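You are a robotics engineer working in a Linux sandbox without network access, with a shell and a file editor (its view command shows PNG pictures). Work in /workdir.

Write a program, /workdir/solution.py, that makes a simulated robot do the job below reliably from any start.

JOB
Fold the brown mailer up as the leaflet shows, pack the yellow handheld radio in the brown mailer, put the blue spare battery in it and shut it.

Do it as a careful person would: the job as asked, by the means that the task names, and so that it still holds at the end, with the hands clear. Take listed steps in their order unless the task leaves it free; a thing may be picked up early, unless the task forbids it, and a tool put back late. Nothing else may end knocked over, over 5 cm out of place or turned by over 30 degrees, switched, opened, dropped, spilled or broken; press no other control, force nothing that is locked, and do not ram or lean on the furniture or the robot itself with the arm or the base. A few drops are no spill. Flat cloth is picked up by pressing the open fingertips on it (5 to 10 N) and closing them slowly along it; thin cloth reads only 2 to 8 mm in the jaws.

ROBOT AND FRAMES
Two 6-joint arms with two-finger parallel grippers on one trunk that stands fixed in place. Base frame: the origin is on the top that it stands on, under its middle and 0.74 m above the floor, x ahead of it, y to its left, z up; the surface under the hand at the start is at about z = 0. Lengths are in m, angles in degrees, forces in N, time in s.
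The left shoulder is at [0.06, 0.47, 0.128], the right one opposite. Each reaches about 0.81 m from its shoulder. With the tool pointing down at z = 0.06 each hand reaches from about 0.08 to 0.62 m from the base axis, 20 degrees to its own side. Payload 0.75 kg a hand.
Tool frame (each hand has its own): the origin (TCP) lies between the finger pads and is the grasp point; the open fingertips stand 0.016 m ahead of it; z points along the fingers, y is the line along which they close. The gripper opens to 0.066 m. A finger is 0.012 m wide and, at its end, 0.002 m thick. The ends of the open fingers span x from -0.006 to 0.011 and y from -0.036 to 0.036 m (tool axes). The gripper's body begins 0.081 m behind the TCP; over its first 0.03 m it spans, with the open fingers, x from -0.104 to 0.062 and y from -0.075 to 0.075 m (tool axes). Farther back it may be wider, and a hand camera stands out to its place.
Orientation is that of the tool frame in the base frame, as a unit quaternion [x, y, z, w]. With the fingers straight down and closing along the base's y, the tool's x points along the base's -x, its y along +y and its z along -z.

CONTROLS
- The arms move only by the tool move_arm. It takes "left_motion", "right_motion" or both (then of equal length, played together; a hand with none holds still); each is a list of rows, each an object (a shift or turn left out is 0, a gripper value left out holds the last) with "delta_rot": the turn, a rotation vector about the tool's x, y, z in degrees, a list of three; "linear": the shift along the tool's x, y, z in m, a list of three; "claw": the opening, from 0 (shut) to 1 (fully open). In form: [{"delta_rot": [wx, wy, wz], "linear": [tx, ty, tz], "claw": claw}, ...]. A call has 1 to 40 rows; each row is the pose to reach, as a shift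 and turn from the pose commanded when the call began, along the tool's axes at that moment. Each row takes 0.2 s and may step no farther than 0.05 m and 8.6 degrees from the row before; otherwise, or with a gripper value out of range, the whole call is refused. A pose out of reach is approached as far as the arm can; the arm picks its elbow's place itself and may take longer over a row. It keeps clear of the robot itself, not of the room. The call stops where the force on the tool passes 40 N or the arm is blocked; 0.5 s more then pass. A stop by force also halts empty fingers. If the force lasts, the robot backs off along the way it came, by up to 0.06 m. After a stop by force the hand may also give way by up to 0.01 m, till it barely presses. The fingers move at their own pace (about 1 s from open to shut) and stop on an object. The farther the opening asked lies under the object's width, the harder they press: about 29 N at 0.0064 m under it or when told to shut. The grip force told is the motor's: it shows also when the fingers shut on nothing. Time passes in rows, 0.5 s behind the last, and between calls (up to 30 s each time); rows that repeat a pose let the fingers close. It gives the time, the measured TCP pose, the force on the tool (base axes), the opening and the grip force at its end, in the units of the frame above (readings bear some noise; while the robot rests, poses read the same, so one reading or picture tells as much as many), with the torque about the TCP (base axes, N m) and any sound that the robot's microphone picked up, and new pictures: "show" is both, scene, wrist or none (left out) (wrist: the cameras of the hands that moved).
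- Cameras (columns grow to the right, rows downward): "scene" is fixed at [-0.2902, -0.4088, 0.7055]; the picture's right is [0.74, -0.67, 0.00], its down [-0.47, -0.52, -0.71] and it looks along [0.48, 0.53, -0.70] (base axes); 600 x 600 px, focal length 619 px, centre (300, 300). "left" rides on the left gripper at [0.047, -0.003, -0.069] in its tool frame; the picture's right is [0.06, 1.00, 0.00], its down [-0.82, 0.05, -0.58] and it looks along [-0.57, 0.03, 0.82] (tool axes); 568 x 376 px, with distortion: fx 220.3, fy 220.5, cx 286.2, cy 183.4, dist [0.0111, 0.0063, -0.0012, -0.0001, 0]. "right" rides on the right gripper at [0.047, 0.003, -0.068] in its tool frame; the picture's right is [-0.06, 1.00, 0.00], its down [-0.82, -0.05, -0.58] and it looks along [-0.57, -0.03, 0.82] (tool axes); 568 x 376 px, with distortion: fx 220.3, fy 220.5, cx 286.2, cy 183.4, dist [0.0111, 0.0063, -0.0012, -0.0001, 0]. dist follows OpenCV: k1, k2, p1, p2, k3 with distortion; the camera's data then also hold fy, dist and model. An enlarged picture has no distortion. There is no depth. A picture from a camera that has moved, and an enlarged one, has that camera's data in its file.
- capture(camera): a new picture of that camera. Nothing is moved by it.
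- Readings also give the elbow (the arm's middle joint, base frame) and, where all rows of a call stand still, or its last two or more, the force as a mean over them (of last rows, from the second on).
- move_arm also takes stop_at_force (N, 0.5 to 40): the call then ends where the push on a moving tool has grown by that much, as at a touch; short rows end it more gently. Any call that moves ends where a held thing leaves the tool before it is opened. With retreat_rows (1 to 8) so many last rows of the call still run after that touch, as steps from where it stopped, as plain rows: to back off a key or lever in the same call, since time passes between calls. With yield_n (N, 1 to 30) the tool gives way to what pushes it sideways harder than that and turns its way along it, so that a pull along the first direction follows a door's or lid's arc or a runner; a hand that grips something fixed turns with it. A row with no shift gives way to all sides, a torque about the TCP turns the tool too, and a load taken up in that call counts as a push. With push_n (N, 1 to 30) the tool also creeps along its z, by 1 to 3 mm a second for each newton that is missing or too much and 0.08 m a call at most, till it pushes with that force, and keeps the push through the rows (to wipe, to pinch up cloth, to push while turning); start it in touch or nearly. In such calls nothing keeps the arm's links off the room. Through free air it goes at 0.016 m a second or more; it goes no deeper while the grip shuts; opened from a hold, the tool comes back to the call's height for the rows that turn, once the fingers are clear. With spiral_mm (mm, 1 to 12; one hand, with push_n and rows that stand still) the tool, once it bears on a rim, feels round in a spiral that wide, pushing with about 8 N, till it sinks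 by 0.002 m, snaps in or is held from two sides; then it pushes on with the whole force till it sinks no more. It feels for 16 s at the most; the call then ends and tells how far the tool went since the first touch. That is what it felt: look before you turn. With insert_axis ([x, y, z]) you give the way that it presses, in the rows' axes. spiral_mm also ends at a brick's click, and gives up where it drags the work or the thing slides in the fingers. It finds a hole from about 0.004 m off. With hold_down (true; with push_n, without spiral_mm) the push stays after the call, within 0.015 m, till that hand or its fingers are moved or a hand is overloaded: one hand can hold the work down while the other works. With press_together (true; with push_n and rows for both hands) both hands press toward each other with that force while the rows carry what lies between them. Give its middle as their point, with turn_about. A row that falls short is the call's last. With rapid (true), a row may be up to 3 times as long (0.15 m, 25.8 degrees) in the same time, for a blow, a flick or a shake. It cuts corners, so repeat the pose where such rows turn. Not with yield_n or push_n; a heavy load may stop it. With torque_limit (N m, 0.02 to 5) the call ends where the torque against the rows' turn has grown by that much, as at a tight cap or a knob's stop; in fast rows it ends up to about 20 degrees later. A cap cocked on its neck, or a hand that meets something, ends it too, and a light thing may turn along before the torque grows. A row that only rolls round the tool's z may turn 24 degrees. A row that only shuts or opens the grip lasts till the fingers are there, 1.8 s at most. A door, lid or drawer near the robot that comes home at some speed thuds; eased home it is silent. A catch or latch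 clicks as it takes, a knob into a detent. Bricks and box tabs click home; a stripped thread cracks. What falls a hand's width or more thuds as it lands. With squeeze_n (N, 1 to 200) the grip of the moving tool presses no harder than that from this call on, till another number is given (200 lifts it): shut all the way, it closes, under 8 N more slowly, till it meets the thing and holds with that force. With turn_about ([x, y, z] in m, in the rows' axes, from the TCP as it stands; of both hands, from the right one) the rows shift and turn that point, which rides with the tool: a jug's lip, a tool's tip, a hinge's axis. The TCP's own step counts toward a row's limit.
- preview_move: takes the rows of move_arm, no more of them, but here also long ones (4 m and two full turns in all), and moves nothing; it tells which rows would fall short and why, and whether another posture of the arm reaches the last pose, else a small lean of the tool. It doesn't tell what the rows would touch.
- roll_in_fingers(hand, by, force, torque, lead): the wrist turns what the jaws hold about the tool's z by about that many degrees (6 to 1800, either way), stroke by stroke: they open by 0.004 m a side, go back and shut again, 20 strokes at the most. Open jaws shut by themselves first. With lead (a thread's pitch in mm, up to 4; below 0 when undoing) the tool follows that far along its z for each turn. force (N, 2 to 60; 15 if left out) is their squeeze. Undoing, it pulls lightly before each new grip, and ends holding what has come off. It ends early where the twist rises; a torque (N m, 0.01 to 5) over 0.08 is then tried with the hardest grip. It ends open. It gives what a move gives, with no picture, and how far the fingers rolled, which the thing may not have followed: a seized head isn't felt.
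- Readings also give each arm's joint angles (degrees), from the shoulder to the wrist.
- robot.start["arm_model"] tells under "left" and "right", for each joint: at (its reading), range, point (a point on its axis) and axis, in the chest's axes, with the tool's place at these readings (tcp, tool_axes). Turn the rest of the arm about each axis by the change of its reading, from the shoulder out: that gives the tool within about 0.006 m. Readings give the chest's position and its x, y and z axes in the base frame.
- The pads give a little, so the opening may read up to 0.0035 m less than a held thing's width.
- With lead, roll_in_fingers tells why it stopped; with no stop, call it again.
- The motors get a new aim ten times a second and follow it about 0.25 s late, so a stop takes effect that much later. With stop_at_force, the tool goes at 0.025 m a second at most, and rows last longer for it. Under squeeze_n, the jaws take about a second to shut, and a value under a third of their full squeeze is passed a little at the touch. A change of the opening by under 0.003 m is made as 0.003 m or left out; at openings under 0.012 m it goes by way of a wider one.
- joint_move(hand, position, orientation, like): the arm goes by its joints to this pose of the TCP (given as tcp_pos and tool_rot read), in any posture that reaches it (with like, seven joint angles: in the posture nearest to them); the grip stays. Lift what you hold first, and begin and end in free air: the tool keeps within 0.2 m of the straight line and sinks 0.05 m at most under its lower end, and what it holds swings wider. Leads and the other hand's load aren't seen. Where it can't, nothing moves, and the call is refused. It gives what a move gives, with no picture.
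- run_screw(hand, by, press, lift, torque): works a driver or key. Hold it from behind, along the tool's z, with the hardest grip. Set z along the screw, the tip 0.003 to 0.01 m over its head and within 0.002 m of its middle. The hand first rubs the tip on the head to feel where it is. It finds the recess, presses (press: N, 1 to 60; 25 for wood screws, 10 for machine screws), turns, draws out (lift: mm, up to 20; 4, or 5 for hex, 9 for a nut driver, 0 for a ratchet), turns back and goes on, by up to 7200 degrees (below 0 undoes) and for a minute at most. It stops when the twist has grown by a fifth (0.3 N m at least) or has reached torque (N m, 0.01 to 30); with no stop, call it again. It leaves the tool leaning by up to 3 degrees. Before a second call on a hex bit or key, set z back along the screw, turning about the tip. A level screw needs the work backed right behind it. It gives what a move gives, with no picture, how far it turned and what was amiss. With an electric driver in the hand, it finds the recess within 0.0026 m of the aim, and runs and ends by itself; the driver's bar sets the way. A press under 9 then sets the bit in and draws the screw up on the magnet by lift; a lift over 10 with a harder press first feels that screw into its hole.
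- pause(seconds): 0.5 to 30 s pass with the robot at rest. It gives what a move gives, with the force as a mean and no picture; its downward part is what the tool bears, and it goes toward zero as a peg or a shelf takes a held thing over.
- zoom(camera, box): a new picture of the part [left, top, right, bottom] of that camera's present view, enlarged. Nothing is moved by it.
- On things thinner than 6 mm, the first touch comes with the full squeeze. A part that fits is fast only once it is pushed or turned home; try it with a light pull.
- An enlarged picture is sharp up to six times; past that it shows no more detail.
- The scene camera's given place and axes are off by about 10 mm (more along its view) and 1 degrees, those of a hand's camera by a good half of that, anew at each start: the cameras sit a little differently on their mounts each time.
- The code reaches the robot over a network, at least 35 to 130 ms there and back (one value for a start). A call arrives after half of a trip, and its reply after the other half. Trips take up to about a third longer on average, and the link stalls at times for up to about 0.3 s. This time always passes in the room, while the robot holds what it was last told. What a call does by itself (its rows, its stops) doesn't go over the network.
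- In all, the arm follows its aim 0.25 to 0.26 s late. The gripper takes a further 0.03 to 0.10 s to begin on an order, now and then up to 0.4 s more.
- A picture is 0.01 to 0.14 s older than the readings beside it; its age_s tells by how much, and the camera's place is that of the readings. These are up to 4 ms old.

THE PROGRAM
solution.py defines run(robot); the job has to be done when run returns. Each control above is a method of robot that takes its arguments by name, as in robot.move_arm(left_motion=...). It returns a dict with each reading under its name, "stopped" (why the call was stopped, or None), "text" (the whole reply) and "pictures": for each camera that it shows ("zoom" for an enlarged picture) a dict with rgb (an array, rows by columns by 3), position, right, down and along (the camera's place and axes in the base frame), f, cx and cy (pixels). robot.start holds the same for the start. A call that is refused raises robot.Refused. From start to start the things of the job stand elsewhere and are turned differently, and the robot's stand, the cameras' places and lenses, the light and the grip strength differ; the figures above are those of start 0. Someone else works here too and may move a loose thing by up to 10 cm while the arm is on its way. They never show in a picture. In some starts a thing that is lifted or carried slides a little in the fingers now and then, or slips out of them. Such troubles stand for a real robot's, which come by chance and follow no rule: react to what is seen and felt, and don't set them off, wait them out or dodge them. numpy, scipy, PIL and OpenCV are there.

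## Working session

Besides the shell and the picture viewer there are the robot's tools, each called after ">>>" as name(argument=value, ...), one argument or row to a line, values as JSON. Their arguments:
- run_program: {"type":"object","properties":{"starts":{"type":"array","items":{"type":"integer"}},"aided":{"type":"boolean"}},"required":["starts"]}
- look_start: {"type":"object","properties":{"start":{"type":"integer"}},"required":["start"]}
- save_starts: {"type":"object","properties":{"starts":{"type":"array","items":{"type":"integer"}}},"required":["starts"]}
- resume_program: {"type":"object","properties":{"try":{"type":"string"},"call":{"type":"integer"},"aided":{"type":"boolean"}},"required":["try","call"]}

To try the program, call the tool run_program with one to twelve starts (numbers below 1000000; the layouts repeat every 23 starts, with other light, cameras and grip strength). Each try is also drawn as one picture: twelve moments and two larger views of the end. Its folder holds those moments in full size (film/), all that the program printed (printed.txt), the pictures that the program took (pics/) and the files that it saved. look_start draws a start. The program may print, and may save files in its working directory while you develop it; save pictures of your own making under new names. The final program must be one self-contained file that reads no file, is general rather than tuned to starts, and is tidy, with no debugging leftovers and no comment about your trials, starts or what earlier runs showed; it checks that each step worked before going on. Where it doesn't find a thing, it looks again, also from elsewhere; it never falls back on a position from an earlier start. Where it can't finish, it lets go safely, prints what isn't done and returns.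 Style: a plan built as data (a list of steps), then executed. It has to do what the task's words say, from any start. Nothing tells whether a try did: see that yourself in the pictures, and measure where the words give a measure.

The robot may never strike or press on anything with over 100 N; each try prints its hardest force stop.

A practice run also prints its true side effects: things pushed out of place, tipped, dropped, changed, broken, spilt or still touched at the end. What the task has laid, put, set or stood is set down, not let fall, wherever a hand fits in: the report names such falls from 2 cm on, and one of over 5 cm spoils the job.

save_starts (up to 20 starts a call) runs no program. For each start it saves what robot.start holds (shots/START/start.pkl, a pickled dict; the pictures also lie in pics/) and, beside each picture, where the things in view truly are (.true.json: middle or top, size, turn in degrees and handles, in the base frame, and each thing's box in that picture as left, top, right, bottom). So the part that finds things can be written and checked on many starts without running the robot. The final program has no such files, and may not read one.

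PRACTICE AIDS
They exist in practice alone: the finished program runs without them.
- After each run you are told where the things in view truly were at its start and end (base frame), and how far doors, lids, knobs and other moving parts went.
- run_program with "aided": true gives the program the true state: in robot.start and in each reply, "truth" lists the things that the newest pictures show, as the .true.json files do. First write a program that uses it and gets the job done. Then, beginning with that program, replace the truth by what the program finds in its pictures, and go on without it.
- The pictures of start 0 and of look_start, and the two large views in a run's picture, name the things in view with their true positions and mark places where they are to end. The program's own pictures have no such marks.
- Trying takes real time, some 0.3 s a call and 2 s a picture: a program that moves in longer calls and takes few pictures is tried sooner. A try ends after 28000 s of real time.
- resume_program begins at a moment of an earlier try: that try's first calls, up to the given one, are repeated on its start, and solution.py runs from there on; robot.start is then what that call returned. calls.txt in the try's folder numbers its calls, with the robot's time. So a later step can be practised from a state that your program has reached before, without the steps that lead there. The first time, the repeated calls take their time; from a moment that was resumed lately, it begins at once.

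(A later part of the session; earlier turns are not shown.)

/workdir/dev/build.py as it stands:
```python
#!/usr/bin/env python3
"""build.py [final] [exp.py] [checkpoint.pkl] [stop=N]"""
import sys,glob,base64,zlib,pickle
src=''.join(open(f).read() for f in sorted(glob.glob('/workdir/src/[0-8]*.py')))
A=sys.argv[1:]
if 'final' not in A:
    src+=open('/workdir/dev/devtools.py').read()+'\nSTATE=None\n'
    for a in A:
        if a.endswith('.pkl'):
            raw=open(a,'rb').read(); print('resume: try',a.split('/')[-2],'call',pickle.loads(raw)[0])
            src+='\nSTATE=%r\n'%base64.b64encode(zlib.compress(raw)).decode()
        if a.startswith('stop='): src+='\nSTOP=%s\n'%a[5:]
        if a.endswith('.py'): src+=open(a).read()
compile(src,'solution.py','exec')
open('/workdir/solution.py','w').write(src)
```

```bash
cd /workdir && cat src/50_fold.py
```

```text
# ---------------------------------------------------------------- folding the box

class Hinge:
    """A crease along the table: a point of it, and the azimuth in which its panel lies when flat."""

    def __init__(self, u, v, azimuth):
        self.point, self.out = vec(u, v, CARD / 2), heading(azimuth)
        self.azimuth = azimuth

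    def turned(self, angle, vector):
        return spin(angle * np.cross(self.out, EZ)) @ vector

    def at(self, angle, radius, off=0.0):
        """The point at this radius, and this far off the panel's middle on its outer side."""
        return self.point + self.turned(angle, radius * self.out - off * EZ)

    def push(self, angle, force):
        return self.turned(angle, force * EZ)


class Folder(Cell):
    """The moves that make a box of the blank. Card springs back, so each crease is bent past square and held a while."""

    front_grip = (0, 0)

    def drag(self, goal):
        """Slide the flat blank to a place with a fingertip of each hand on it."""
        mailer, rig, u = self.mailer, self.rig, 85

        def fingers():
            return {hand: self.tip((u, side * 100, CARD + 3), 180 - mailer.place[2], 0, 10 - side * 12, -side)
                    for hand, side in SIDE.items()}

        first = fingers()
        self.approach(first)
        rig.settle(HANDS)
        rig.move({hand: [way] for hand, way in first.items()}, speed=50)
        begin, paths = mailer.place.copy(), {hand: [way] * 5 for hand, way in first.items()}
        for share in np.linspace(0, 1, 5)[1:]:
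            mailer.place[:] = begin + share * (goal - begin)
            for hand, way in fingers().items():
                step = way.p - paths[hand][-1].p
                paths[hand].append(way.but(force=4 * step / (np.linalg.norm(step) + 2)))
        rig.move(paths, speed=70, rest=1, push_n=5)
        left, right = (self.arms[hand].point(first[hand].at) for hand in HANDS)
        mailer.place[2] = np.degrees(np.arctan2(*(left - right)[1::-1])) - 90
        mailer.place[:2] = ((left + right) / 2 - mailer.R @ vec(u, 0, 0))[:2]
        self.leave(HANDS)
        self.retire(*HANDS)

    def crack(self, hand, hinge, radius, preload, begin, end, camera=-1):
        """Lift a panel that lies nearly flat by the grip of a finger pad on its edge, while the other hand holds the mailer.

        Returns the function that gives the finger's way point at a fold, and so far beyond the edge.
        """
        def edge(fold, beyond=0.0, force=(0, 0, 0)):
            return self.tip(hinge.at(fold, radius, 0.8) + (beyond + 1) * hinge.out, hinge.azimuth, 11, 0, camera, 1, 1, force)

        rig, other, out = self.rig, OTHER[hand], self.mailer.R @ hinge.out
        holder, begin = self.arms[other].goal, max(0, begin - 3)
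        self.approach({hand: edge(begin, 7)})
        rig.settle([hand])
        down = (3 if begin * radius < 200 else 0) * EZ
        rig.move({hand: [edge(begin, 6, -down)] * 2 + [edge(begin, -1, -push * hinge.out - down) for push in (3, preload)],
                  other: [holder] * 3 + [holder.but(force=holder.force + out * preload / 4)]}, speed=35, rest=1)
        self.mailer.place[:2] += out[:2] * (out @ self.arms[hand].miss())
        rig.move({hand: [edge(fold, 0, hinge.turned(fold, 2 * EZ - preload * (1 - (fold / end) ** 2 / 3) * hinge.out))
                         for fold in np.linspace(begin, end, 6)]}, speed=70)
        return edge

    # Front wall

    def pinch_front(self, hand, angle, force=(0, 0, -10)):
        """The fingers on both faces of the front wall, the wrist slanting to the hand's own side."""
        side, (v, slant) = SIDE[hand], self.front_grip
        spot = Hinge(-HALF_U, side * v, 180).at(angle, 24 + slant / 3)
        return self.tip(spot, 180, 90 - angle, -side * slant, -side, 0, 0, force)

    def lean_front(self, hand, angles, weight=10, **options):
        self.mailer["front"] = angles[-1]
        self.rig.move({hand: [self.pinch_front(hand, angle, -weight * EZ) for angle in angles]}, **options)

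    def hold_front(self, hand, v=50, slant=20):
        """Pinch the front wall from above and hold it upright."""
        if self.arms[hand].held == "front":
            return
        if self.arms[OTHER[hand]].held == "front":
            self.retire(*HANDS)
        self.front_grip = v, slant
        self.take(hand, "front", lambda: self.pinch_front(hand, self.mailer["front"]))
        self.lean_front(hand, [90 if self.fast else 86], rest=1)

    def bring(self, hand, place, *grip):
        """Slide the mailer to a place by its front wall."""
        self.hold_front(hand, *grip)
        self.slide(hand, place)

    def scoop_front(self):
        """Get the left hand's outer finger under the front wall, lift the wall and shut the fingers on it."""
        mailer, rig, hinge = self.mailer, self.rig, Hinge(-HALF_U, 25, 180)
        holder = self.tip((36, -5, CARD + 0.5), -35, 30, force=-14 * EZ)
        self.bear_down("right", holder)
        if mailer["front"] < 6:
            holder = self.arms["right"].goal
            edge = self.crack("left", Hinge(-HALF_U, 22, 180), 64.8, 13, mailer["front"], 38)
            rig.move({"left": [edge(38), edge(30, 22)], "right": [holder]})
            mailer["front"] = 8
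            if not self.folded({"front": 4}):
                raise Failed("the front wall still lies flat")

        def finger(angle, radius, off=0.0, tilt=31, claw=1.0, force=0.0):
            return self.tip(hinge.at(angle, radius, off), 180, tilt, 0, -1, claw, 1, hinge.push(angle, force))

        if self.arms["left"].goal.p[2] > 100:
            self.approach({"left": finger(12, 84)})
        path = [finger(12, 84), finger(1, 75), finger(1, 62)]
        path += [finger(angle, radius, 2.5, tilt, claw, 1.5) for angle, radius, tilt, claw in (
            (20, 55, 31, 1), (32, 52, 31, 0.9), (45, 50, 31, 0.75), (60, 48, 31, 0.6), (72, 36, 22, 0.45), (80, 24, 10, 0.3))]
        rig.move({"left": path}, speed=70)
        self.front_grip = 25, 0
        self.lean_front("left", [80], 0, rest=2)
        self.pinched("left", "front")
        self.release("right")

    def raise_front(self):
        if self.mailer["front"] < 55:
            self.scoop_front()
        self.hold_front("left", 25, 0)
        self.rig.swing({"right": [self.tip((260, -40, 80), 0, 11, claw=1, finger=1)]})
        self.lean_front("left", (95, 110, 125, 141), 4)
        last = self.tip(Hinge(-HALF_U, 25, 180).at(154, 25, 2.5), 180, -51, 0, -1, 0.18, 1, -8 * EZ)
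        self.rig.move({"left": [last]}, speed=50, rest=1)
        self.rig.call("pause", seconds=4)
        self.lean_front("left", (135, 115, 95), 6)

    # Back wall, which is steered by the lid

    def hold_floor(self):
        """Bear down on the floor with the left hand, close to the back wall."""
        arm = self.arms["left"]
        if arm.held == "front":
            self.lean_front("left", [84])
        if arm.held != "floor":
            self.release("left")
            self.bear_down("left", self.tip((38, 40, CARD + 0.5), 180, 14, claw=0.1, force=-16 * EZ))

    def lift_lid(self, place):
        """Crease the lid so that it stands off the table and can be pinched."""
        hinge, mailer = Hinge(HALF_U + WALL, -25, 0), self.mailer

        def finger(angle, radius, claw, force=0.0):
            return self.tip(hinge.at(angle, radius, 1), 0, 11, -angle / 5, -1, claw, 1, hinge.turned(angle, (-force, 0, 1)))

        if not self.near(place, 8, 4):
            self.bring("left", place, 25, 0)
        self.hold_floor()
        self.rig.swing({"right": [finger(0, 160, 1).back(85)]}, rest=1)
        self.look()
        begin = max(0, mailer.rise)
        self.crack("right", hinge, 162.5, 9, begin, 16 + begin / 2)
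        mailer["lid"] = 80
        self.rig.move({"right": [finger(angle, 161, claw, force) for angle, claw, force in (
            (30, 1, 7), (45, 1, 6), (60, 0.8, 5), (73, 0.6, 5), (86, 0.5, 5))]}, rest=2)
        mailer["lid"] = 36
        self.rig.move({"right": [finger(70, 168, 0.6), finger(50, 185, 0.8), finger(40, 200, 1)]}, speed=150, rest=1)

    def lid_lifted(self):
        self.look()
        return self.mailer.rise > 22

    def pinch_lid(self, back, rise, force=(0, 0, 0)):
        """The right hand's fingers on both faces of the lid, reaching in over its corner."""
        spot = Hinge(HALF_U, -42, 0).at(back, WALL) + 62 * vec(cos(rise), 0, sin(rise))
        return self.tip(spot, 0, min(48, 90 - rise), -40, -1, 0, 0, force)

    def hold_lid(self):
        mailer, arm = self.mailer, self.arms["right"]
        if arm.held == "lid":
            return
        self.rig.swing({"right": [self.pinch_lid(mailer["back"], max(45, mailer.rise)).back(115).but(claw=1)]}, rest=1)
        self.look("tuck")
        way = self.pinch_lid(mailer["back"], mailer.rise)
        mailer["lid"] = max(mailer.rise, 50) - mailer["back"]
        self.rig.move({"right": [way.back(100).but(claw=1), way.but(claw=0.7), self.pinch_lid(mailer["back"], mailer.rise)]},
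                      speed=100, rest=2)
        self.pinched("right", "lid")

    def steer_back(self, steps, **options):
        """Move the back wall by the pinched lid through steps of wall angle, lid's rise, push on the wall, and weight."""
        hinge, mailer = Hinge(HALF_U, 0, 0), self.mailer
        forces = [hinge.push(back, push) - weight * hinge.turned(back, EX) for back, _, push, weight in steps]
        paths = {"right": [self.pinch_lid(back, rise, force) for (back, rise, _, _), force in zip(steps, forces)]}
        if self.arms["left"].held == "front":
            mailer["front"] = 87
            paths["left"] = [self.pinch_front("left", 87, (-force[0] / 2, 0, -10)) for force in forces]
        mailer["back"], mailer["lid"] = steps[-1][0], steps[-1][1] - steps[-1][0]
        self.rig.move(paths, speed=70, **options)

    def raise_back(self, place):
        mailer = self.mailer
        if not self.near(place, 12, 5):
            self.bring("left", place, 25, 0)
        if mailer["back"] < 25:
            self.hold_floor()
            self.hold_lid()
            self.steer_back(((12, 52, 6, -2), (35, 56, 6, -2), (58, 60, 6, -1), (80, 62, 6, 0)), rest=1)
            self.steer_back(((62, 60, 2, 0), (48, 56, 0, 2)))
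        self.hold_front("left")
        self.hold_lid()
        self.steer_back(((65, 60, 3, 2), (85, 60, 6, 2), (105, 58, 7, 2), (122, 52, 7, 2), (138, 44, 7, 2)), rest=1)
        self.rig.call("pause", seconds=5)
        self.steer_back(((120, 44, 4, 2), (100, 44, 2, 1), (76, 42, 0, 0)))
        self.release("right")
        mailer["back"], mailer["lid"] = 71, -47
        self.rig.swing({"right": [self.tip((130, -220, 170), 0, 10, -25)]}, rest=1)

    # Ears

    def fold_front_ear(self, hand, place):
        """Sweep the front ear on this hand's side in."""
        side, name, mailer = SIDE[hand], f"{hand} front ear", self.mailer
        hinge, yaw, lean = Hinge(-HALF_U, side * EAR_V, 180), 25 * (hand == "left"), 20

        def finger(angle, force=0.0, spare=0):
            inward = hinge.push(mailer["front"], 1)
            way, normal = side * cos(angle) * EY + sin(angle) * inward, side * sin(angle) * EY - cos(angle) * inward
            off = np.interp(angle, (0, 90, 160), (12, 6, 8))
            spot = hinge.at(mailer["front"], 19) + 38 * way + (off + spare) * normal
            return self.tip(spot, side * (90 + yaw), lean * cos(yaw), -side * lean * sin(yaw), -side, force=-force * normal)

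        self.bring(OTHER[hand], place)
        self.rig.swing({hand: [finger(0, spare=10).back(100)]}, rest=1)
        self.look(name)
        self.rig.move({hand: [finger(0, spare=10).back(55)]}, speed=200)
        mailer[name] = 150
        sweep = [finger(angle, 2) for angle in np.linspace(8, 156 if hand == "left" else 146, 8)]
        self.rig.move({hand: [finger(0, spare=10)] + sweep}, speed=70, rest=1)
        self.rig.call("pause", seconds=3)
        mailer[name] = 90
        self.rig.move({hand: [finger(angle) for angle in (135, 110, 75)] + [finger(75).back(80)]}, speed=120, rest=1)

    def pinch_ear(self, hand, back, angle, claw=0.0, force=(0, 0, 0), deep=False):
        """The fingers on both faces of the back ear on this hand's side, slanting away from the lid's wing."""
        side = SIDE[hand]
        hinge = Hinge(HALF_U, side * EAR_V, 0)
        up, way = hinge.turned(back, EX), side * cos(angle) * EY + sin(angle) * hinge.push(back, 1)
        radius, out, slant = (24, 30, 12) if deep else (34, 34, np.interp(angle, (10, 90), (36, 0)))
        return self.grip(hinge.at(back, radius) + out * way, -cos(slant) * up - sin(slant) * way, way, claw, force)

    def fold_back_ear(self, hand, place):
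        """Take the back ear between the fingers and turn it in."""
        mailer, rig, name = self.mailer, self.rig, f"{hand} back ear"
        self.bring(OTHER[hand], place)
        self.take(hand, name, lambda: self.pinch_ear(hand, mailer["back"], mailer[name]), 0.45)
        angles = np.linspace(max(0, mailer[name]), 90, 6)
        mailer[name] = 90
        rig.move({hand: [self.pinch_ear(hand, 74 + angle / 9, angle, 0.09) for angle in angles]})
        mailer[name] = 155
        rig.move({hand: [self.pinch_ear(hand, 85, angle) for angle in (90, 90, 110, 130, 145, 158)]}, rest=1)
        rig.call("pause", seconds=4)
        mailer[name] = 90
        rig.move({hand: [self.pinch_ear(hand, back, angle) for back, angle in ((85, 135), (82, 112), (76, 90))]})
        self.release(hand)

    # Side walls, each of outer wall, spine and inner wall

    def note_side(self, hand, folds):
        for name, angle in zip(("outer", "spine", "inner"), folds):
            self.mailer[f"{hand} {name}"] = angle

    def side_spot(self, side, folds, radius, off):
        """A point by the inner side wall at these three folds, and the side's crease."""
        hinge, (outer, spine, inner) = Hinge(0, side * HALF_V, side * 90), np.cumsum(folds)
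        along = WALL * hinge.turned(outer, hinge.out) + SPINE * hinge.turned(spine, hinge.out)
        return along + hinge.at(inner, radius, off), hinge

    def pinch_side(self, hand, height, claw=0.0, weight=0.0):
        side = SIDE[hand]
        return self.tip((0, side * (HALF_V - SPINE / 2), height), side * 90, 0, 0, -side, claw, 0, -weight * EZ)

    def hold_side(self, hand):
        """Pinch a finished side wall."""
        self.take(hand, f"{hand} outer", lambda: self.pinch_side(hand, 35), thickness=SPINE + CARD)
        self.rig.move({hand: [self.pinch_side(hand, 35, 0, 8)]}, rest=1)

    def lift_side(self, hand, place):
        """Crease the inner wall so that it stays off the table, get under its edge, and lift the whole side by it."""
        side, other, mailer, rig = SIDE[hand], OTHER[hand], self.mailer, self.rig

        def finger(outer, inner, force=0.0, beyond=0.0):
            spot, hinge = self.side_spot(side, (outer, (inner - outer) / 2, (inner - outer) / 2), INNER + beyond, 1.5)
            way = self.tip(spot, side * 90, 20, 0, -side, 1, 1, hinge.turned((outer + inner) / 2, force * (EZ / 3 - hinge.out)))
            return way.back(-10).but(force=way.force)

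        if self.fast:
            self.hold_side(other)
            self.slide(other, place)
            self.retire(hand)
            self.look()
        else:
            if not self.near(place, 8, 4):
                self.bring(hand, place)
            self.retire(*HANDS)
            self.look()
            self.bear_down(other, self.tip((0, -side * 42, CARD + 0.5), -side * 90, 5, 0, side, force=-13 * EZ))
        begin = max(0, sum(mailer[f"{hand} {name}"] for name in ("outer", "spine", "inner")))
        edge = self.crack(hand, Hinge(0, side * (HALF_V + WALL), side * 90), SPINE + INNER, 12, min(begin, 30), 50, -side)
        rig.move({hand: [edge(50), edge(42, 16), finger(0, 22, 0, 22), finger(0, 11, 0, 12), finger(0, 12, 3)]}, speed=80)
        self.note_side(hand, (70, 22, 8))
        rig.move({hand: [finger(*step) for step in ((8, 32, 4), (22, 48, 4), (38, 65, 4), (54, 82, 3), (70, 100, 3))]},
                 speed=110, rest=1)
        self.note_side(hand, (33, 14, 0))
        rig.move({hand: [finger(55, 78, 0, 12), finger(45, 62, 0, 30), finger(40, 52, 0, 48)]}, speed=150, rest=1)
        if not self.fast:
            self.release(other)

    def roller(self, hand, folds, radius, tilt, gap, force, slant=0):
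        """The inner finger pushing the inner side wall at these folds; the outer one, given a gap, backs the outer wall."""
        side, gape = SIDE[hand], max(0, 110 - tilt - sum(folds))
        spot, hinge = self.side_spot(side, folds, INNER - (INNER - radius) * cos(gape), 2.5 + (INNER - radius) * sin(gape))
        width = 0 if gap is None else (HALF_V + 1.5 + gap - side * spot[1]) / cos(tilt) - 1
        return self.tip(spot, side * 90, tilt, side * slant, -side, width / OPENING, -1, hinge.push(sum(folds), force))

    def stand_back(self, hand, back):
        """Hold the back wall at this angle by its folded ear, unless a finished side holds it."""
        if not self.fast:
            self.take(hand, f"{hand} back ear", lambda: self.pinch_ear(hand, self.mailer["back"], 90, deep=True), 0.45)
            self.mailer["back"] = min(back, 90)
            self.rig.move({hand: [self.pinch_ear(hand, back, 90, force=-3 * EZ, deep=True)]}, speed=50, rest=1)

    def roll(self, hand, *steps, rest=1):
        self.note_side(hand, steps[-1][0])
        self.rig.move({hand: [self.roller(hand, *step) for step in steps]}, speed=70, rest=rest)

    def start_roll(self, hand):
        """Push the lifted side up and over by its inner wall, and crease the spine."""
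        steps = (((30, 2, 10), 36, 22, None, 1.5), ((45, 4, 13), 34, 25, None, 1.5), ((62, 7, 18), 27, 28, None, 1.5),
                 ((78, 10, 23), 19, 30, None, 2), ((91, 12, 28), 13, 30, None, 2))
        first, out = self.roller(hand, *steps[0]).back(0), self.mailer.R @ (SIDE[hand] * EY)
        self.rig.move({hand: [first.but(35 * out + 30 * EZ), first.but(22 * out)]}, speed=150)
        self.roll(hand, *steps)
        self.stand_back(OTHER[hand], 91)
        self.roll(hand, ((91, 25, 34), 13, 30, 9, 7))
        self.look()
        self.roll(hand, ((91, 45, 36), 13, 30, 6, 8), ((91, 65, 36), 13, 28, 4, 8))
        self.roll(hand, ((91, 88, 34), 14, 24, 3, 9), rest=12)

    def restart_roll(self, hand):
        """Stand up a side that has sprung open again, and crease its spine more."""
        side, mailer = SIDE[hand], self.mailer
        hinge = Hinge(0, side * HALF_V, side * 90)
        path = [self.tip(hinge.at(outer, 48, 3), side * 90, 52, side * 24, -side, 1, 1)
                for outer in np.linspace(mailer[f"{hand} outer"] - 12, 92, 4)]
        self.approach({hand: path[0]})
        mailer[f"{hand} outer"] = 90
        self.rig.move({hand: path}, speed=70)
        self.stand_back(OTHER[hand], 91)
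        self.look()
        self.roll(hand, ((91, 40, 20), 12, 32, 0, 0, 22), ((91, 50, 40), 0, 32, 0, 6, 10))
        self.roll(hand, ((91, 88, 20), 0, 28, 0, 24), rest=15)

    def roll_side(self, hand):
        """Roll the inner wall over the ears and stroke it down so that its tabs find their slots."""
        rig, mailer, other = self.rig, self.mailer, OTHER[hand]
        if self.fast:
            self.hold_side(other)
        self.stand_back(other, 80)
        (self.restart_roll if mailer[f"{hand} spine"] + mailer[f"{hand} inner"] > 70 else self.start_roll)(hand)
        self.roll(hand, ((91, 92, 44), 28, 20, 3, 5), ((90, 88, 52), 44, 14, 3, 4), ((90, 90, 61), 57, 6, 2, 2),
                  ((90, 90, 70), 59, 0, 2, 2))
        rig.move({hand: [self.pinch_side(hand, 18)]}, speed=30, rest=5)
        if self.arms[hand].width > SPINE + CARD + 3:
            raise Failed(f"the {hand} inner wall is not down")
        self.note_side(hand, (90, 85, 95))
        clicks = rig.clicks
        for squeeze in (7, 7, 11):
            rig.move({hand: [self.pinch_side(hand, 18, 0.22)] * 2 + [self.pinch_side(hand, 18)] * 5
                      + [self.pinch_side(hand, z, 0, weight * squeeze) for z, weight in ((14, 1.1), (6, 2))]},
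                     speed=30, rest=3, squeeze_n=squeeze)
            rig.move({hand: [self.pinch_side(hand, 6), self.pinch_side(hand, 6, 0.3)]}, squeeze_n=200)
            if rig.clicks > clicks:
                break
        rig.move({hand: [self.pinch_side(hand, z, 0.5) for z in (6, 95)]}, speed=150)
        self.retire(other, hand)

    def lock_side(self, hand):
        """Press on top of the doubled wall so that its two tabs go fully home."""
        side, rig = SIDE[hand], self.rig
        top = lambda z, weight=0: self.tip((0, side * (HALF_V - 5), z), 180, 0, 0, -side, 0.8, 0, -weight * EZ)
        rig.swing({hand: [top(110), top(78)]})
        rig.settle([hand])
        rig.move({hand: [top(69), top(69, 22)]}, speed=40, rest=4)
        rig.move({hand: [top(69), top(95)]}, speed=150)
        self.retire(hand)

    def rolled(self, hand):
        return self.folded({f"{hand} outer": 80, f"{hand} spine": 0, f"{hand} inner": 0})

    def locked(self, hand):
        """Whether this side stands by itself; it then holds the walls and its ears square."""
        if not self.rolled(hand):
            return False
        for name in [f"{hand} {name}" for name in ("outer", "spine", "inner", "front ear", "back ear")] + ["front", "back"]:
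            self.mailer["lid"] += (self.mailer[name] - 90) * (name == "back")
            self.mailer[name] = 90
            self.fast.add(name)
        return True
```

```bash
cd /workdir && cat src/60_shut.py src/70_pack.py dev/devtools.py dev/sum.sh
```

```text
# ---------------------------------------------------------------- the lid

class Closer(Folder):
    """The moves that fold the lid's flaps and shut it."""

    TUCK_GRIPS = {"left": (35, 20), "right": (54, 38)}

    def lid_spot(self, rise, along, v=0.0, tuck=0.0, radius=0.0, off=0.0):
        """A point along the lid and, at this fold of the tuck flap, along the flap and off its outer face."""
        way = lambda angle: vec(cos(angle), 0, sin(angle))
        hinge = Hinge(HALF_U, v, 0).at(self.mailer["back"], WALL)
        return hinge + along * way(rise) + radius * way(rise + tuck) + off * way(rise + tuck - 90)

    def note_lid(self, rise, tuck):
        self.mailer["lid"], self.mailer["tuck"] = rise - self.mailer["back"], tuck

    def pinch_tuck(self, hand, rise, tuck=0.0, weight=0.0, grip=None):
        """The fingers on both faces of the tuck flap, reaching in over its corner and pushing toward the lid's hinge."""
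        side, (v, slant) = SIDE[hand], grip or self.TUCK_GRIPS[hand]
        force = -weight * vec(cos(rise), 0, sin(rise))
        return self.tip(self.lid_spot(rise, LID, side * v, tuck, 22), 180, rise + tuck - 90, -side * slant, -side, 0, 0, force)

    def stand_lid(self, hand, place):
        """Hold the lid upright by its tuck flap with this hand, and free the other."""
        mailer, other = self.mailer, OTHER[hand]
        if self.arms[hand].held == "tuck":
            return
        if hand == "left":
            self.stand_lid("right", place)
        else:
            self.bring("left", place, 30)
            self.retire("right")
        self.take(hand, "tuck", lambda: self.pinch_tuck(hand, mailer.rise, mailer["tuck"]), 0.7)
        paths = {hand: [self.pinch_tuck(hand, rise) for rise in np.linspace(mailer.rise, 88, 4)] + [self.pinch_tuck(hand, 88, 0, 8)]}
        if self.arms[other].held == "tuck":
            paths[other] = [self.pinch_tuck(other, 88)]
        self.note_lid(88, 0)
        self.rig.move(paths, rest=1)
        self.release(other)

    def fold_wing(self, hand, place):
        """Sweep the wing on this hand's side in."""
        side, name, mailer = SIDE[hand], f"{hand} wing", self.mailer

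        def finger(angle, force=0.0, spare=0):
            inward = vec(-sin(mailer.rise), 0, cos(mailer.rise))
            way, normal = side * cos(angle) * EY + sin(angle) * inward, side * sin(angle) * EY - cos(angle) * inward
            off, tilt = np.interp(angle, (0, 45, 90, 160), (12, 12, 7, 6)), np.interp(angle, (0, 90, 150), (-8, 0, 16))
            spot = self.lid_spot(mailer.rise, 58, side * WING_V) + 41 * way + (off + spare) * normal
            return self.tip(spot, 180, tilt, -side * 30, -side, force=-force * normal)

        self.stand_lid(OTHER[hand], place)
        first = finger(0, spare=12)
        self.rig.swing({hand: [finger(60, spare=40).back(50), first.back(60)]})
        mailer[name] = 160
        self.rig.move({hand: [first] + [finger(angle, 2) for angle in np.linspace(8, 160, 8)]}, speed=80, rest=1)
        self.rig.call("pause", seconds=3)
        mailer[name] = 92
        self.rig.move({hand: [finger(angle) for angle in (135, 110, 75)] + [finger(75).back(60)]}, speed=120, rest=1)

    def fold_tuck(self, place):
        """Lay the lid back while the pinched tuck flap stays upright."""
        rig, middle = self.rig, (14, 13)
        self.stand_lid("left", place)
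        self.hold_front("right", 15, 14)
        first, second = self.pinch_tuck("left", 88), self.pinch_tuck("left", 70, grip=middle)
        self.note_lid(70, 0)
        rig.move({"left": [first, first.but(claw=0.2), second.but(claw=0.2), second]}, rest=2)
        for steps in (((52, 25), (35, 55), (24, 85), (20, 108)), ((30, 85), (42, 58))):
            self.note_lid(*steps[-1])
            rig.move({"left": [self.pinch_tuck("left", *step, grip=middle) for step in steps]}, rest=3)
        self.release("left")
        self.note_lid(57, 44)
        self.retire("left")

    def set_box(self, place):
        """Turn the box so that the right hand is before it and the left hand behind it."""
        self.hold_front("right", 15, 14)
        self.rig.swing({"left": [self.aside("left")]})
        self.slide("right", place)
        self.retire(*HANDS)

    def push_tuck(self, rise, tuck, tilt, claw, force=0.0, way=None, spare=0.0):
        """The front finger on the outer face of the tuck flap, pushing square to it or in the given direction."""
        way = rise + tuck + 90 if way is None else way
        spot = self.lid_spot(rise, LID, 0, tuck, 34, 2.5 + spare)
        return self.tip(spot, 180, tilt, 0, -1, claw, 1, force * vec(cos(way), 0, sin(way)))

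    def tip_lid(self):
        """Bring the lid forward over the box by bearing down on its tuck flap with the left hand."""
        mailer, rig = self.mailer, self.rig
        rise, tuck = mailer.rise, mailer["tuck"]
        first = self.push_tuck(rise, tuck, -18, 0, spare=12)
        rig.swing({"left": [first.back(50).but(20 * EZ), first.back(35)], "right": [self.aside("right")]})
        steps = [(rise, tuck, -18, 0, 1)] + [step for step in (
            (62, 56, -18, 0, 2), (75, 64, -15, 0, 3), (95, 70, -15, 0, 3.5), (115, 70, -15, 0, 3.5), (132, 66, -15, 0, 3.5))
            if step[0] > rise]
        self.note_lid(132, 66)
        rig.move({"left": [first] + [self.push_tuck(*step) for step in steps]}, speed=80, rest=1)
        self.note_lid(97, 55)
        last = self.push_tuck(95, 40, -25, 0)
        rig.move({"left": [self.push_tuck(115, 55, -15, 0), last, last.but(mailer.R @ vec(50, 0, 30))]}, speed=150)
        self.retire(*HANDS)

    def shut_lid(self):
        """With the left hand behind the box, curl the tuck flap in with one finger and press the lid home with the other."""
        mailer, rig = self.mailer, self.rig
        rise, tuck, behind = mailer.rise, mailer["tuck"], mailer.R @ EX
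        stop = self.tip((HALF_U + 3, 0, 48), 180, -38)
        first = self.push_tuck(rise, tuck, 10, 0.68, spare=10)
        rig.swing({"left": [stop.but(20 * behind).back(110), stop.but(20 * behind).back(20)]})
        rig.swing({"right": [first.back(60).but(mailer.R @ vec(-60, 0, 0)), first.back(25)]})
        rig.move({"left": [stop.but(8 * behind), stop], "right": [first]}, speed=60, rest=1)
        steps = [(rise, tuck, 10, 1)] + [(max(rise, least), *rest) for least, *rest in (
            (116, 64, 14, 3), (127, 82, 18, 5), (132, 100, 22, 7), (138, 116, 24, 8), (147, 118, 24, 8), (156, 112, 24, 8))]
        ways = [self.push_tuck(rise, tuck, tilt, 0.68, force, rise + 175) for rise, tuck, tilt, force in steps]
        self.note_lid(156, 112)
        rig.move({"right": ways, "left": [stop.but(force=-0.6 * max(0, way.force @ behind) * behind) for way in ways]},
                 speed=50, rest=1)
        ways = [self.tip(self.lid_spot(rise, 62, off=2), 180, tilt, 0, -1, 1, -1, -weight * EZ)
                for rise, tilt, weight in ((159, 18, 5), (170, 8, 8), (180, 0, 10), (180, 0, 16))]
        self.note_lid(180, 90)
        rig.move({"right": ways, "left": [stop]}, speed=50, rest=3)
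        self.leave(HANDS, 60)
        self.retire(*HANDS)


# ---------------------------------------------------------------- packing

class Packer(Closer):
    """The moves that lay things in the box with the right hand, each on the one before."""

    LOOKOUTS = ((150, -240), (250, -200), (120, -130), (60, -300), (260, -340))

    def __init__(self, robot):
        super().__init__(robot)
        self.stack = {}                 # the things in the box and their places, from the floor up
        self.source = None              # the way point at which the load was picked up
        self.stilt = 0.0                # how far the fingertips are above the load's underside
        self.ahead = 1                  # 1 if the load's head points the way of the camera, else -1

    def astride(self, place, z, claw=None, weight=0.0):
        """The fingertips at this height on both sides of a thing, the camera at its end away from the left arm."""
        camera = place[2] % 180 - 180
        return Way(vec(*place[:2], z + TIP), axes(-EZ, heading(camera - 90)), claw, -weight * EZ)

    def over_box(self, u, v, z, claw=None, weight=0.0):
        return self.astride(np.r_[self.mailer.at(u, v, 0)[:2], self.mailer.place[2] - 90], z, claw, weight)

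    def level(self):
        return CARD + sum(item.size[2] for item in self.stack)

    def sight(self, item, way, reach):
        """The place of a thing and the height that it lies on, as seen from a way point, or None."""
        self.rig.swing({"right": [way]}, rest=2)
        view = self.view("right")
        place = item.find(view, BOARD, way.p, reach)
        if place is None:
            return None
        floor = 0.0 if item.on_table(view, place) else BOARD
        place = item.find(view, floor, place, 15)
        return None if place is None else (place, floor)

    def seek(self, item):
        """Look for a thing from one place after another, then close in on it till it lies still under the hand."""
        for spot in self.LOOKOUTS:
            seen = self.sight(item, self.astride((*spot, -90), 230, 1), 190)
            for height in (120, 55, 55, 55):
                if seen is None:
                    break
                before, floor = seen
                seen = self.sight(item, self.astride(before, floor + height, 1), 120)
                if seen and height < 100 and np.hypot(*(seen[0] - before)[:2]) < 8:
                    return seen
        raise Failed(f"the {item.name} is nowhere to be seen")

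    def pick(self, item):
        rig, arm = self.rig, self.arms["right"]
        place, floor = self.seek(item)
        z = floor + item.size[2] - 12
        rig.move({"right": [self.astride(place, z + 22, 1)]}, rest=1)
        rig.settle(["right"])
        rig.move({"right": [self.astride(place, z, 1), self.astride(place, z, 0.5)]}, speed=50, rest=3)
        self.pinched("right", item.name, item.size[1])
        self.source, self.stilt = arm.goal, arm.point(arm.goal.at)[2] - floor
        self.ahead = np.sign(heading(place[2]) @ arm.goal.R[:, 0])
        rig.move({"right": [self.astride(place, 85 + self.stilt)]}, speed=150)

    def set_down(self, way, weight=3):
        """Lower the load on to what is under it and open the fingers just enough."""
        rig, arm = self.rig, self.arms["right"]
        rig.move({"right": [way.but(8 * EZ), way.but(force=-weight * EZ)]}, speed=50, rest=2)
        if arm.miss()[2] > 10:
            raise Failed(f"the {arm.held} has met something on its way down")
        opened = way.but(claw=(arm.width + 6) / OPENING)
        arm.hold()
        rig.move({"right": [opened, opened, opened.but(40 * EZ)]})

    def pack(self, item):
        rig, mailer = self.rig, self.mailer
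        rig.swing({"left": [self.aside("left")]})
        if not self.arms["right"].held:
            self.pick(item)
        v = self.ahead * item.head / 2
        for place in self.stack.values():
            v = mailer.local(vec(*place[:2], 0))[1]
        rig.move({"right": [self.over_box(u, v, self.stilt + z) for u, z in ((-110, 85), (-8, 85), (0, 72))]}, speed=150, rest=1)
        rig.settle(["right"])
        self.set_down(self.over_box(0, v, self.level() + self.stilt))

    def packed(self, item):
        """Whether a thing is seen lying in the box, clear of where the lid's flaps go in."""
        mailer, rig = self.mailer, self.rig
        if self.arms["right"].held:
            return False
        rig.move({"right": [self.over_box(-15, 0, 115, 1)]}, speed=150, rest=2)
        place = item.find(self.view("right"), self.level(), mailer.place, 70)
        rig.move({"right": [self.over_box(-110, 0, 130)]}, speed=200)
        if place is None:
            return False
        length, width = item.size[:2] / 2
        corners = item.laid(place, 0, np.array([(a, b) for a in (-length, length + item.head) for b in (-width, width)]))
        if any(abs(u) > HALF_U - 8 or abs(v) > WING_V - 2 for u, v, _ in map(mailer.local, corners)):
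            return False
        self.stack[item] = place
        return True

    def finish(self):
        """Put back what is still held and bring both hands clear."""
        self.withdraw()
        if self.arms["right"].held:
            self.rig.swing({"right": [self.source.but(60 * EZ)]})
            self.set_down(self.source)
        self.rig.swing({hand: [self.aside(hand)] for hand in HANDS}, rest=1)

# ---- development only
import pickle, base64, zlib, time, builtins, inspect, sys
np.set_printoptions(precision=0,suppress=True,linewidth=250)
_LOG=[None]; DRY=False
def log(*a):
    if DRY or 'NOLOG' in globals(): return builtins.print(*a)
    if _LOG[0] is None: _LOG[0]=open('log.txt','a',buffering=1)
    builtins.print(*a,file=_LOG[0])
def print(*a):
    log('##',*a)
    if not DRY: builtins.print(*a)
class Dev:
    n=0; t=0; T={}; cell=None; pics=0; looks=[]; joints=[]; last={}; reply=None
_call=Rig.call
def _devcall(self,control,**a):
    r=_call(self,control,**a); Dev.n+=1; Dev.t=r.get('time_s',Dev.t)
    if 'left_tcp_pos' in r: Dev.reply=r
    if control=='capture': Dev.pics+=1
    if control in('move_arm','joint_move') and not DRY:
        for h,x in self.arms.items():
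            if h+'_motion' in a or a.get('hand')==h:
                Dev.joints.append(dict(n=Dev.n,h=h,who=who(('move','swing','<module>','<lambda>','w','play','call','command')),control=control,rapid=a.get('rapid'),aim=x.aim.copy(),q=x.q.copy(),goal=x.goal_q.copy(),sag=x.sag(x.q),lean=x.lean.copy(),trim=x.trim.copy(),
                    force=x.goal.force.copy(),held=x.held,F=r[h+'_contact_force'],T=r[h+'_ft_torque'],rows=a.get(h+'_motion',[])[-3:]))
    for t in r.get('truth',[]) or []:
        t['n']=Dev.n; Dev.T[t['name'].replace('brown mailer ','')]=t
    extra=[l[:150] for l in r['text'].split('\n') if l and not l.startswith(('time_s','left_','right_','chest','left joints','right joints','stops so far'))]
    if extra and control in('move_arm','joint_move'): log('   !!',Dev.n,extra)
    return r
Rig.call=_devcall
def short(k): return k.replace('left ','L').replace('right ','R').replace(' wall','').replace(' flap','').replace('lid wing','wing').replace('back ear','be').replace('front ear','fe').replace('wall ','').replace('spine','top')
def truth(every=False):
    o=[]
    for k,t in sorted(Dev.T.items()):
        if 'now' in t: v=round(t['now']); s=f"{short(k)}={v}"; ch=abs(v-Dev.last.get(k,0))>=2
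        elif k in('brown mailer','yellow handheld radio','blue spare battery'):
            v=np.array([*(1e3*np.array(t['centre'])),t['yaw']+90*(k[1]=='r'),t['tilt']]).round(); s=k.split()[-1][:3]+str(v.astype(int).tolist()).replace(' ',''); ch=np.abs(v-Dev.last.get(k,v+9)).max()>=2
        else: continue
        if ch or (every and np.any(v)): o.append(s); Dev.last[k]=v
    return ' '.join(o)
def who(skip=('move','swing','<module>','<lambda>','w','carry_out','look','folded','_look')):
    f=sys._getframe(2); o=[]
    while f and len(o)<2:
        if f.f_code.co_name not in skip: o.append(f.f_code.co_name)
        f=f.f_back
    return '<'.join(o).replace('<run','')
def state(hs):
    c=Dev.cell; o=''
    for h in hs:
        a=c.arms[h]; F=c.mailer.R.T@np.array(Dev.reply[h+'_contact_force']); i=lambda v:','.join(str(int(round(x))) for x in v)
        o+=f" {h[0]}[{i(c.mailer.local(a.point(a.goal.at)))}]e[{i(c.mailer.R.T@a.miss())}]F[{i(F)}]w{a.width:.0f}"
    return o
def logged(name):
    g=getattr(Rig,name)
    def w(self,paths,*a,**k):
        try: return g(self,paths,*a,**k)
        finally:
            if not DRY and Dev.reply: log(f"{Dev.n} {who()}{'~'*(name=='swing')}{state(paths)} > {truth()}")
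    setattr(Rig,name,w)
logged('move'); logged('swing')
_view=Cell.view; VIEWS=[]
def view(self,camera):
    v=_view(self,camera); VIEWS.append((Dev.n,camera,v.lens,v.camera())); return v
Cell.view=view
_fit=fit; _E=[]
def fit(*a,**k): _E[:]=_fit(*a,**k); return list(_E)
_search=Outline.search; _S=['']
def search(self,panels):
    b=self.best; r=_search(self,panels); _S[0]=f" OUTLINE+{self.best-b:.0f}" if r else ''; _S.append(panels); del _S[1:-1]; return r
Outline.search=search
_lk=Cell.look
def _look(self,*panels):
    m=self.mailer; was=m.place.copy(),m.folds.copy(); VIEWS.clear(); _lk(self,*panels); P=_S[-1]
    log(f"{Dev.n} LOOK {who()} {was[0]}->{m.place}",' '.join(f"{short(n)}={m[n]:.0f}" for n in P),'/'.join(f"{e.agreeing().sum()}:{e.expected}" for e in _E)+_S[0],'>',truth())
    Dev.looks.append(dict(n=Dev.n,who=who(),views=list(VIEWS),was=was,now=(m.place.copy(),m.folds.copy()),panels=P,fast=set(self.fast),held={h:a.held for h,a in self.arms.items()},truth={k:dict(t) for k,t in Dev.T.items()}))
Cell.look=_look
_find=Item.find
def find(self,view,floor,middle,reach):
    r=_find(self,view,floor,middle,reach); log(f"{Dev.n} FIND {self.name} {floor} {r} {self.score:.2f} > {truth()}")
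    Dev.looks.append(dict(n=Dev.n,who='find',views=VIEWS[-1:],args=(self.name,floor,np.array(middle),reach),now=r,truth={k:dict(t) for k,t in Dev.T.items()})); return r
Item.find=find
def flat(o):
    if isinstance(o,Item): return '@item:'+o.name
    if type(o).__module__==Rig.__module__: return ('@obj',type(o).__name__,flat(o.__dict__))
    if isinstance(o,dict): return {flat(k):flat(v) for k,v in o.items()}
    if isinstance(o,list): return [flat(v) for v in o]
    return o
def unflat(o):
    if isinstance(o,str) and o.startswith('@item:'): return globals()[o[6:].upper()]
    if isinstance(o,tuple) and len(o)==3 and isinstance(o[0],str) and o[0]=='@obj':
        x=object.__new__(globals()[o[1]]); x.__dict__.update(unflat(o[2])); return x
    if isinstance(o,dict): return {unflat(k):unflat(v) for k,v in o.items()}
    if isinstance(o,list): return [unflat(v) for v in o]
    return o
def checkpoint(index,obj):
    rig=obj.rig; rb=rig.robot; rig.robot=None
    open(f'ck_{index}.pkl','wb').write(pickle.dumps((Dev.n,flat(obj),index))); rig.robot=rb
_co=carry_out
def carry_out(c,step):
    i=[s.name for s in PLAN].index(step.name)
    if not DRY: checkpoint(i,c)
    log(f"== {i} {step.name} call {Dev.n} t {Dev.t:.0f} > {truth(True) if i in(5,9,15,19) else ''}")
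    if i>=STOP: return False
    r=_co(c,step)
    if i==0: log('calib',c.mailer.place,'/'.join(f"{e.agreeing().sum()}:{e.expected}" for e in _E),*[a.zero.round(1).tolist() for a in c.arms.values()])
    return r
def restore(robot):
    n,o,*i=pickle.loads(zlib.decompress(base64.b64decode(STATE))); o=unflat(o); o.rig.robot=robot; o.arms=o.rig.arms; [a.__dict__.setdefault(k,v) for a in o.arms.values() for k,v in (('adrift',False),('slack',Arm.FRICTION))]; Dev.n=n; Dev.cell=o
    return o,(i or [0])[0]
_P=Packer; STOP=99
def run(robot):
    if STATE: c,i=restore(robot)
    else: c,i=_P(robot),0
    Dev.cell=c; left=PLAN[i:]
    try:
        while left and carry_out(c,left[0]): left.pop(0)
        if not DRY: log('== end call',Dev.n,'t',Dev.t,truth(True))
        if STOP==99: c.finish()
        print('LEFT',len(left))
    finally:
        if not DRY: pickle.dump(Dev.looks,open('looks.pkl','wb')); pickle.dump(Dev.joints,open('joints.pkl','wb'))
#!/bin/bash
for d in /workdir/runs/$1_start*; do echo "--- ${d##*/}"; grep -h '^##\|^== end\|^calib' $d/log.txt | cut -c1-${2:-260} | uniq -c | sed 's/^ *1 //'; grep -A12 Traceback $d/printed.txt | tail -4; done
```

```bash
cd /workdir && python3 dev/build.py runs/052_start0/ck_1.pkl && timeout 500 python3 dev/dry.py | tail -5; python3 dev/build.py
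```

```text
resume: try 052_start0 call 29
== 20 put the spare battery in call 37 t 438 > 
== 21 bring the lid over call 37 t 459 > 
== 22 shut the mailer call 37 t 470 > 
## LEFT 0
## time 494
```

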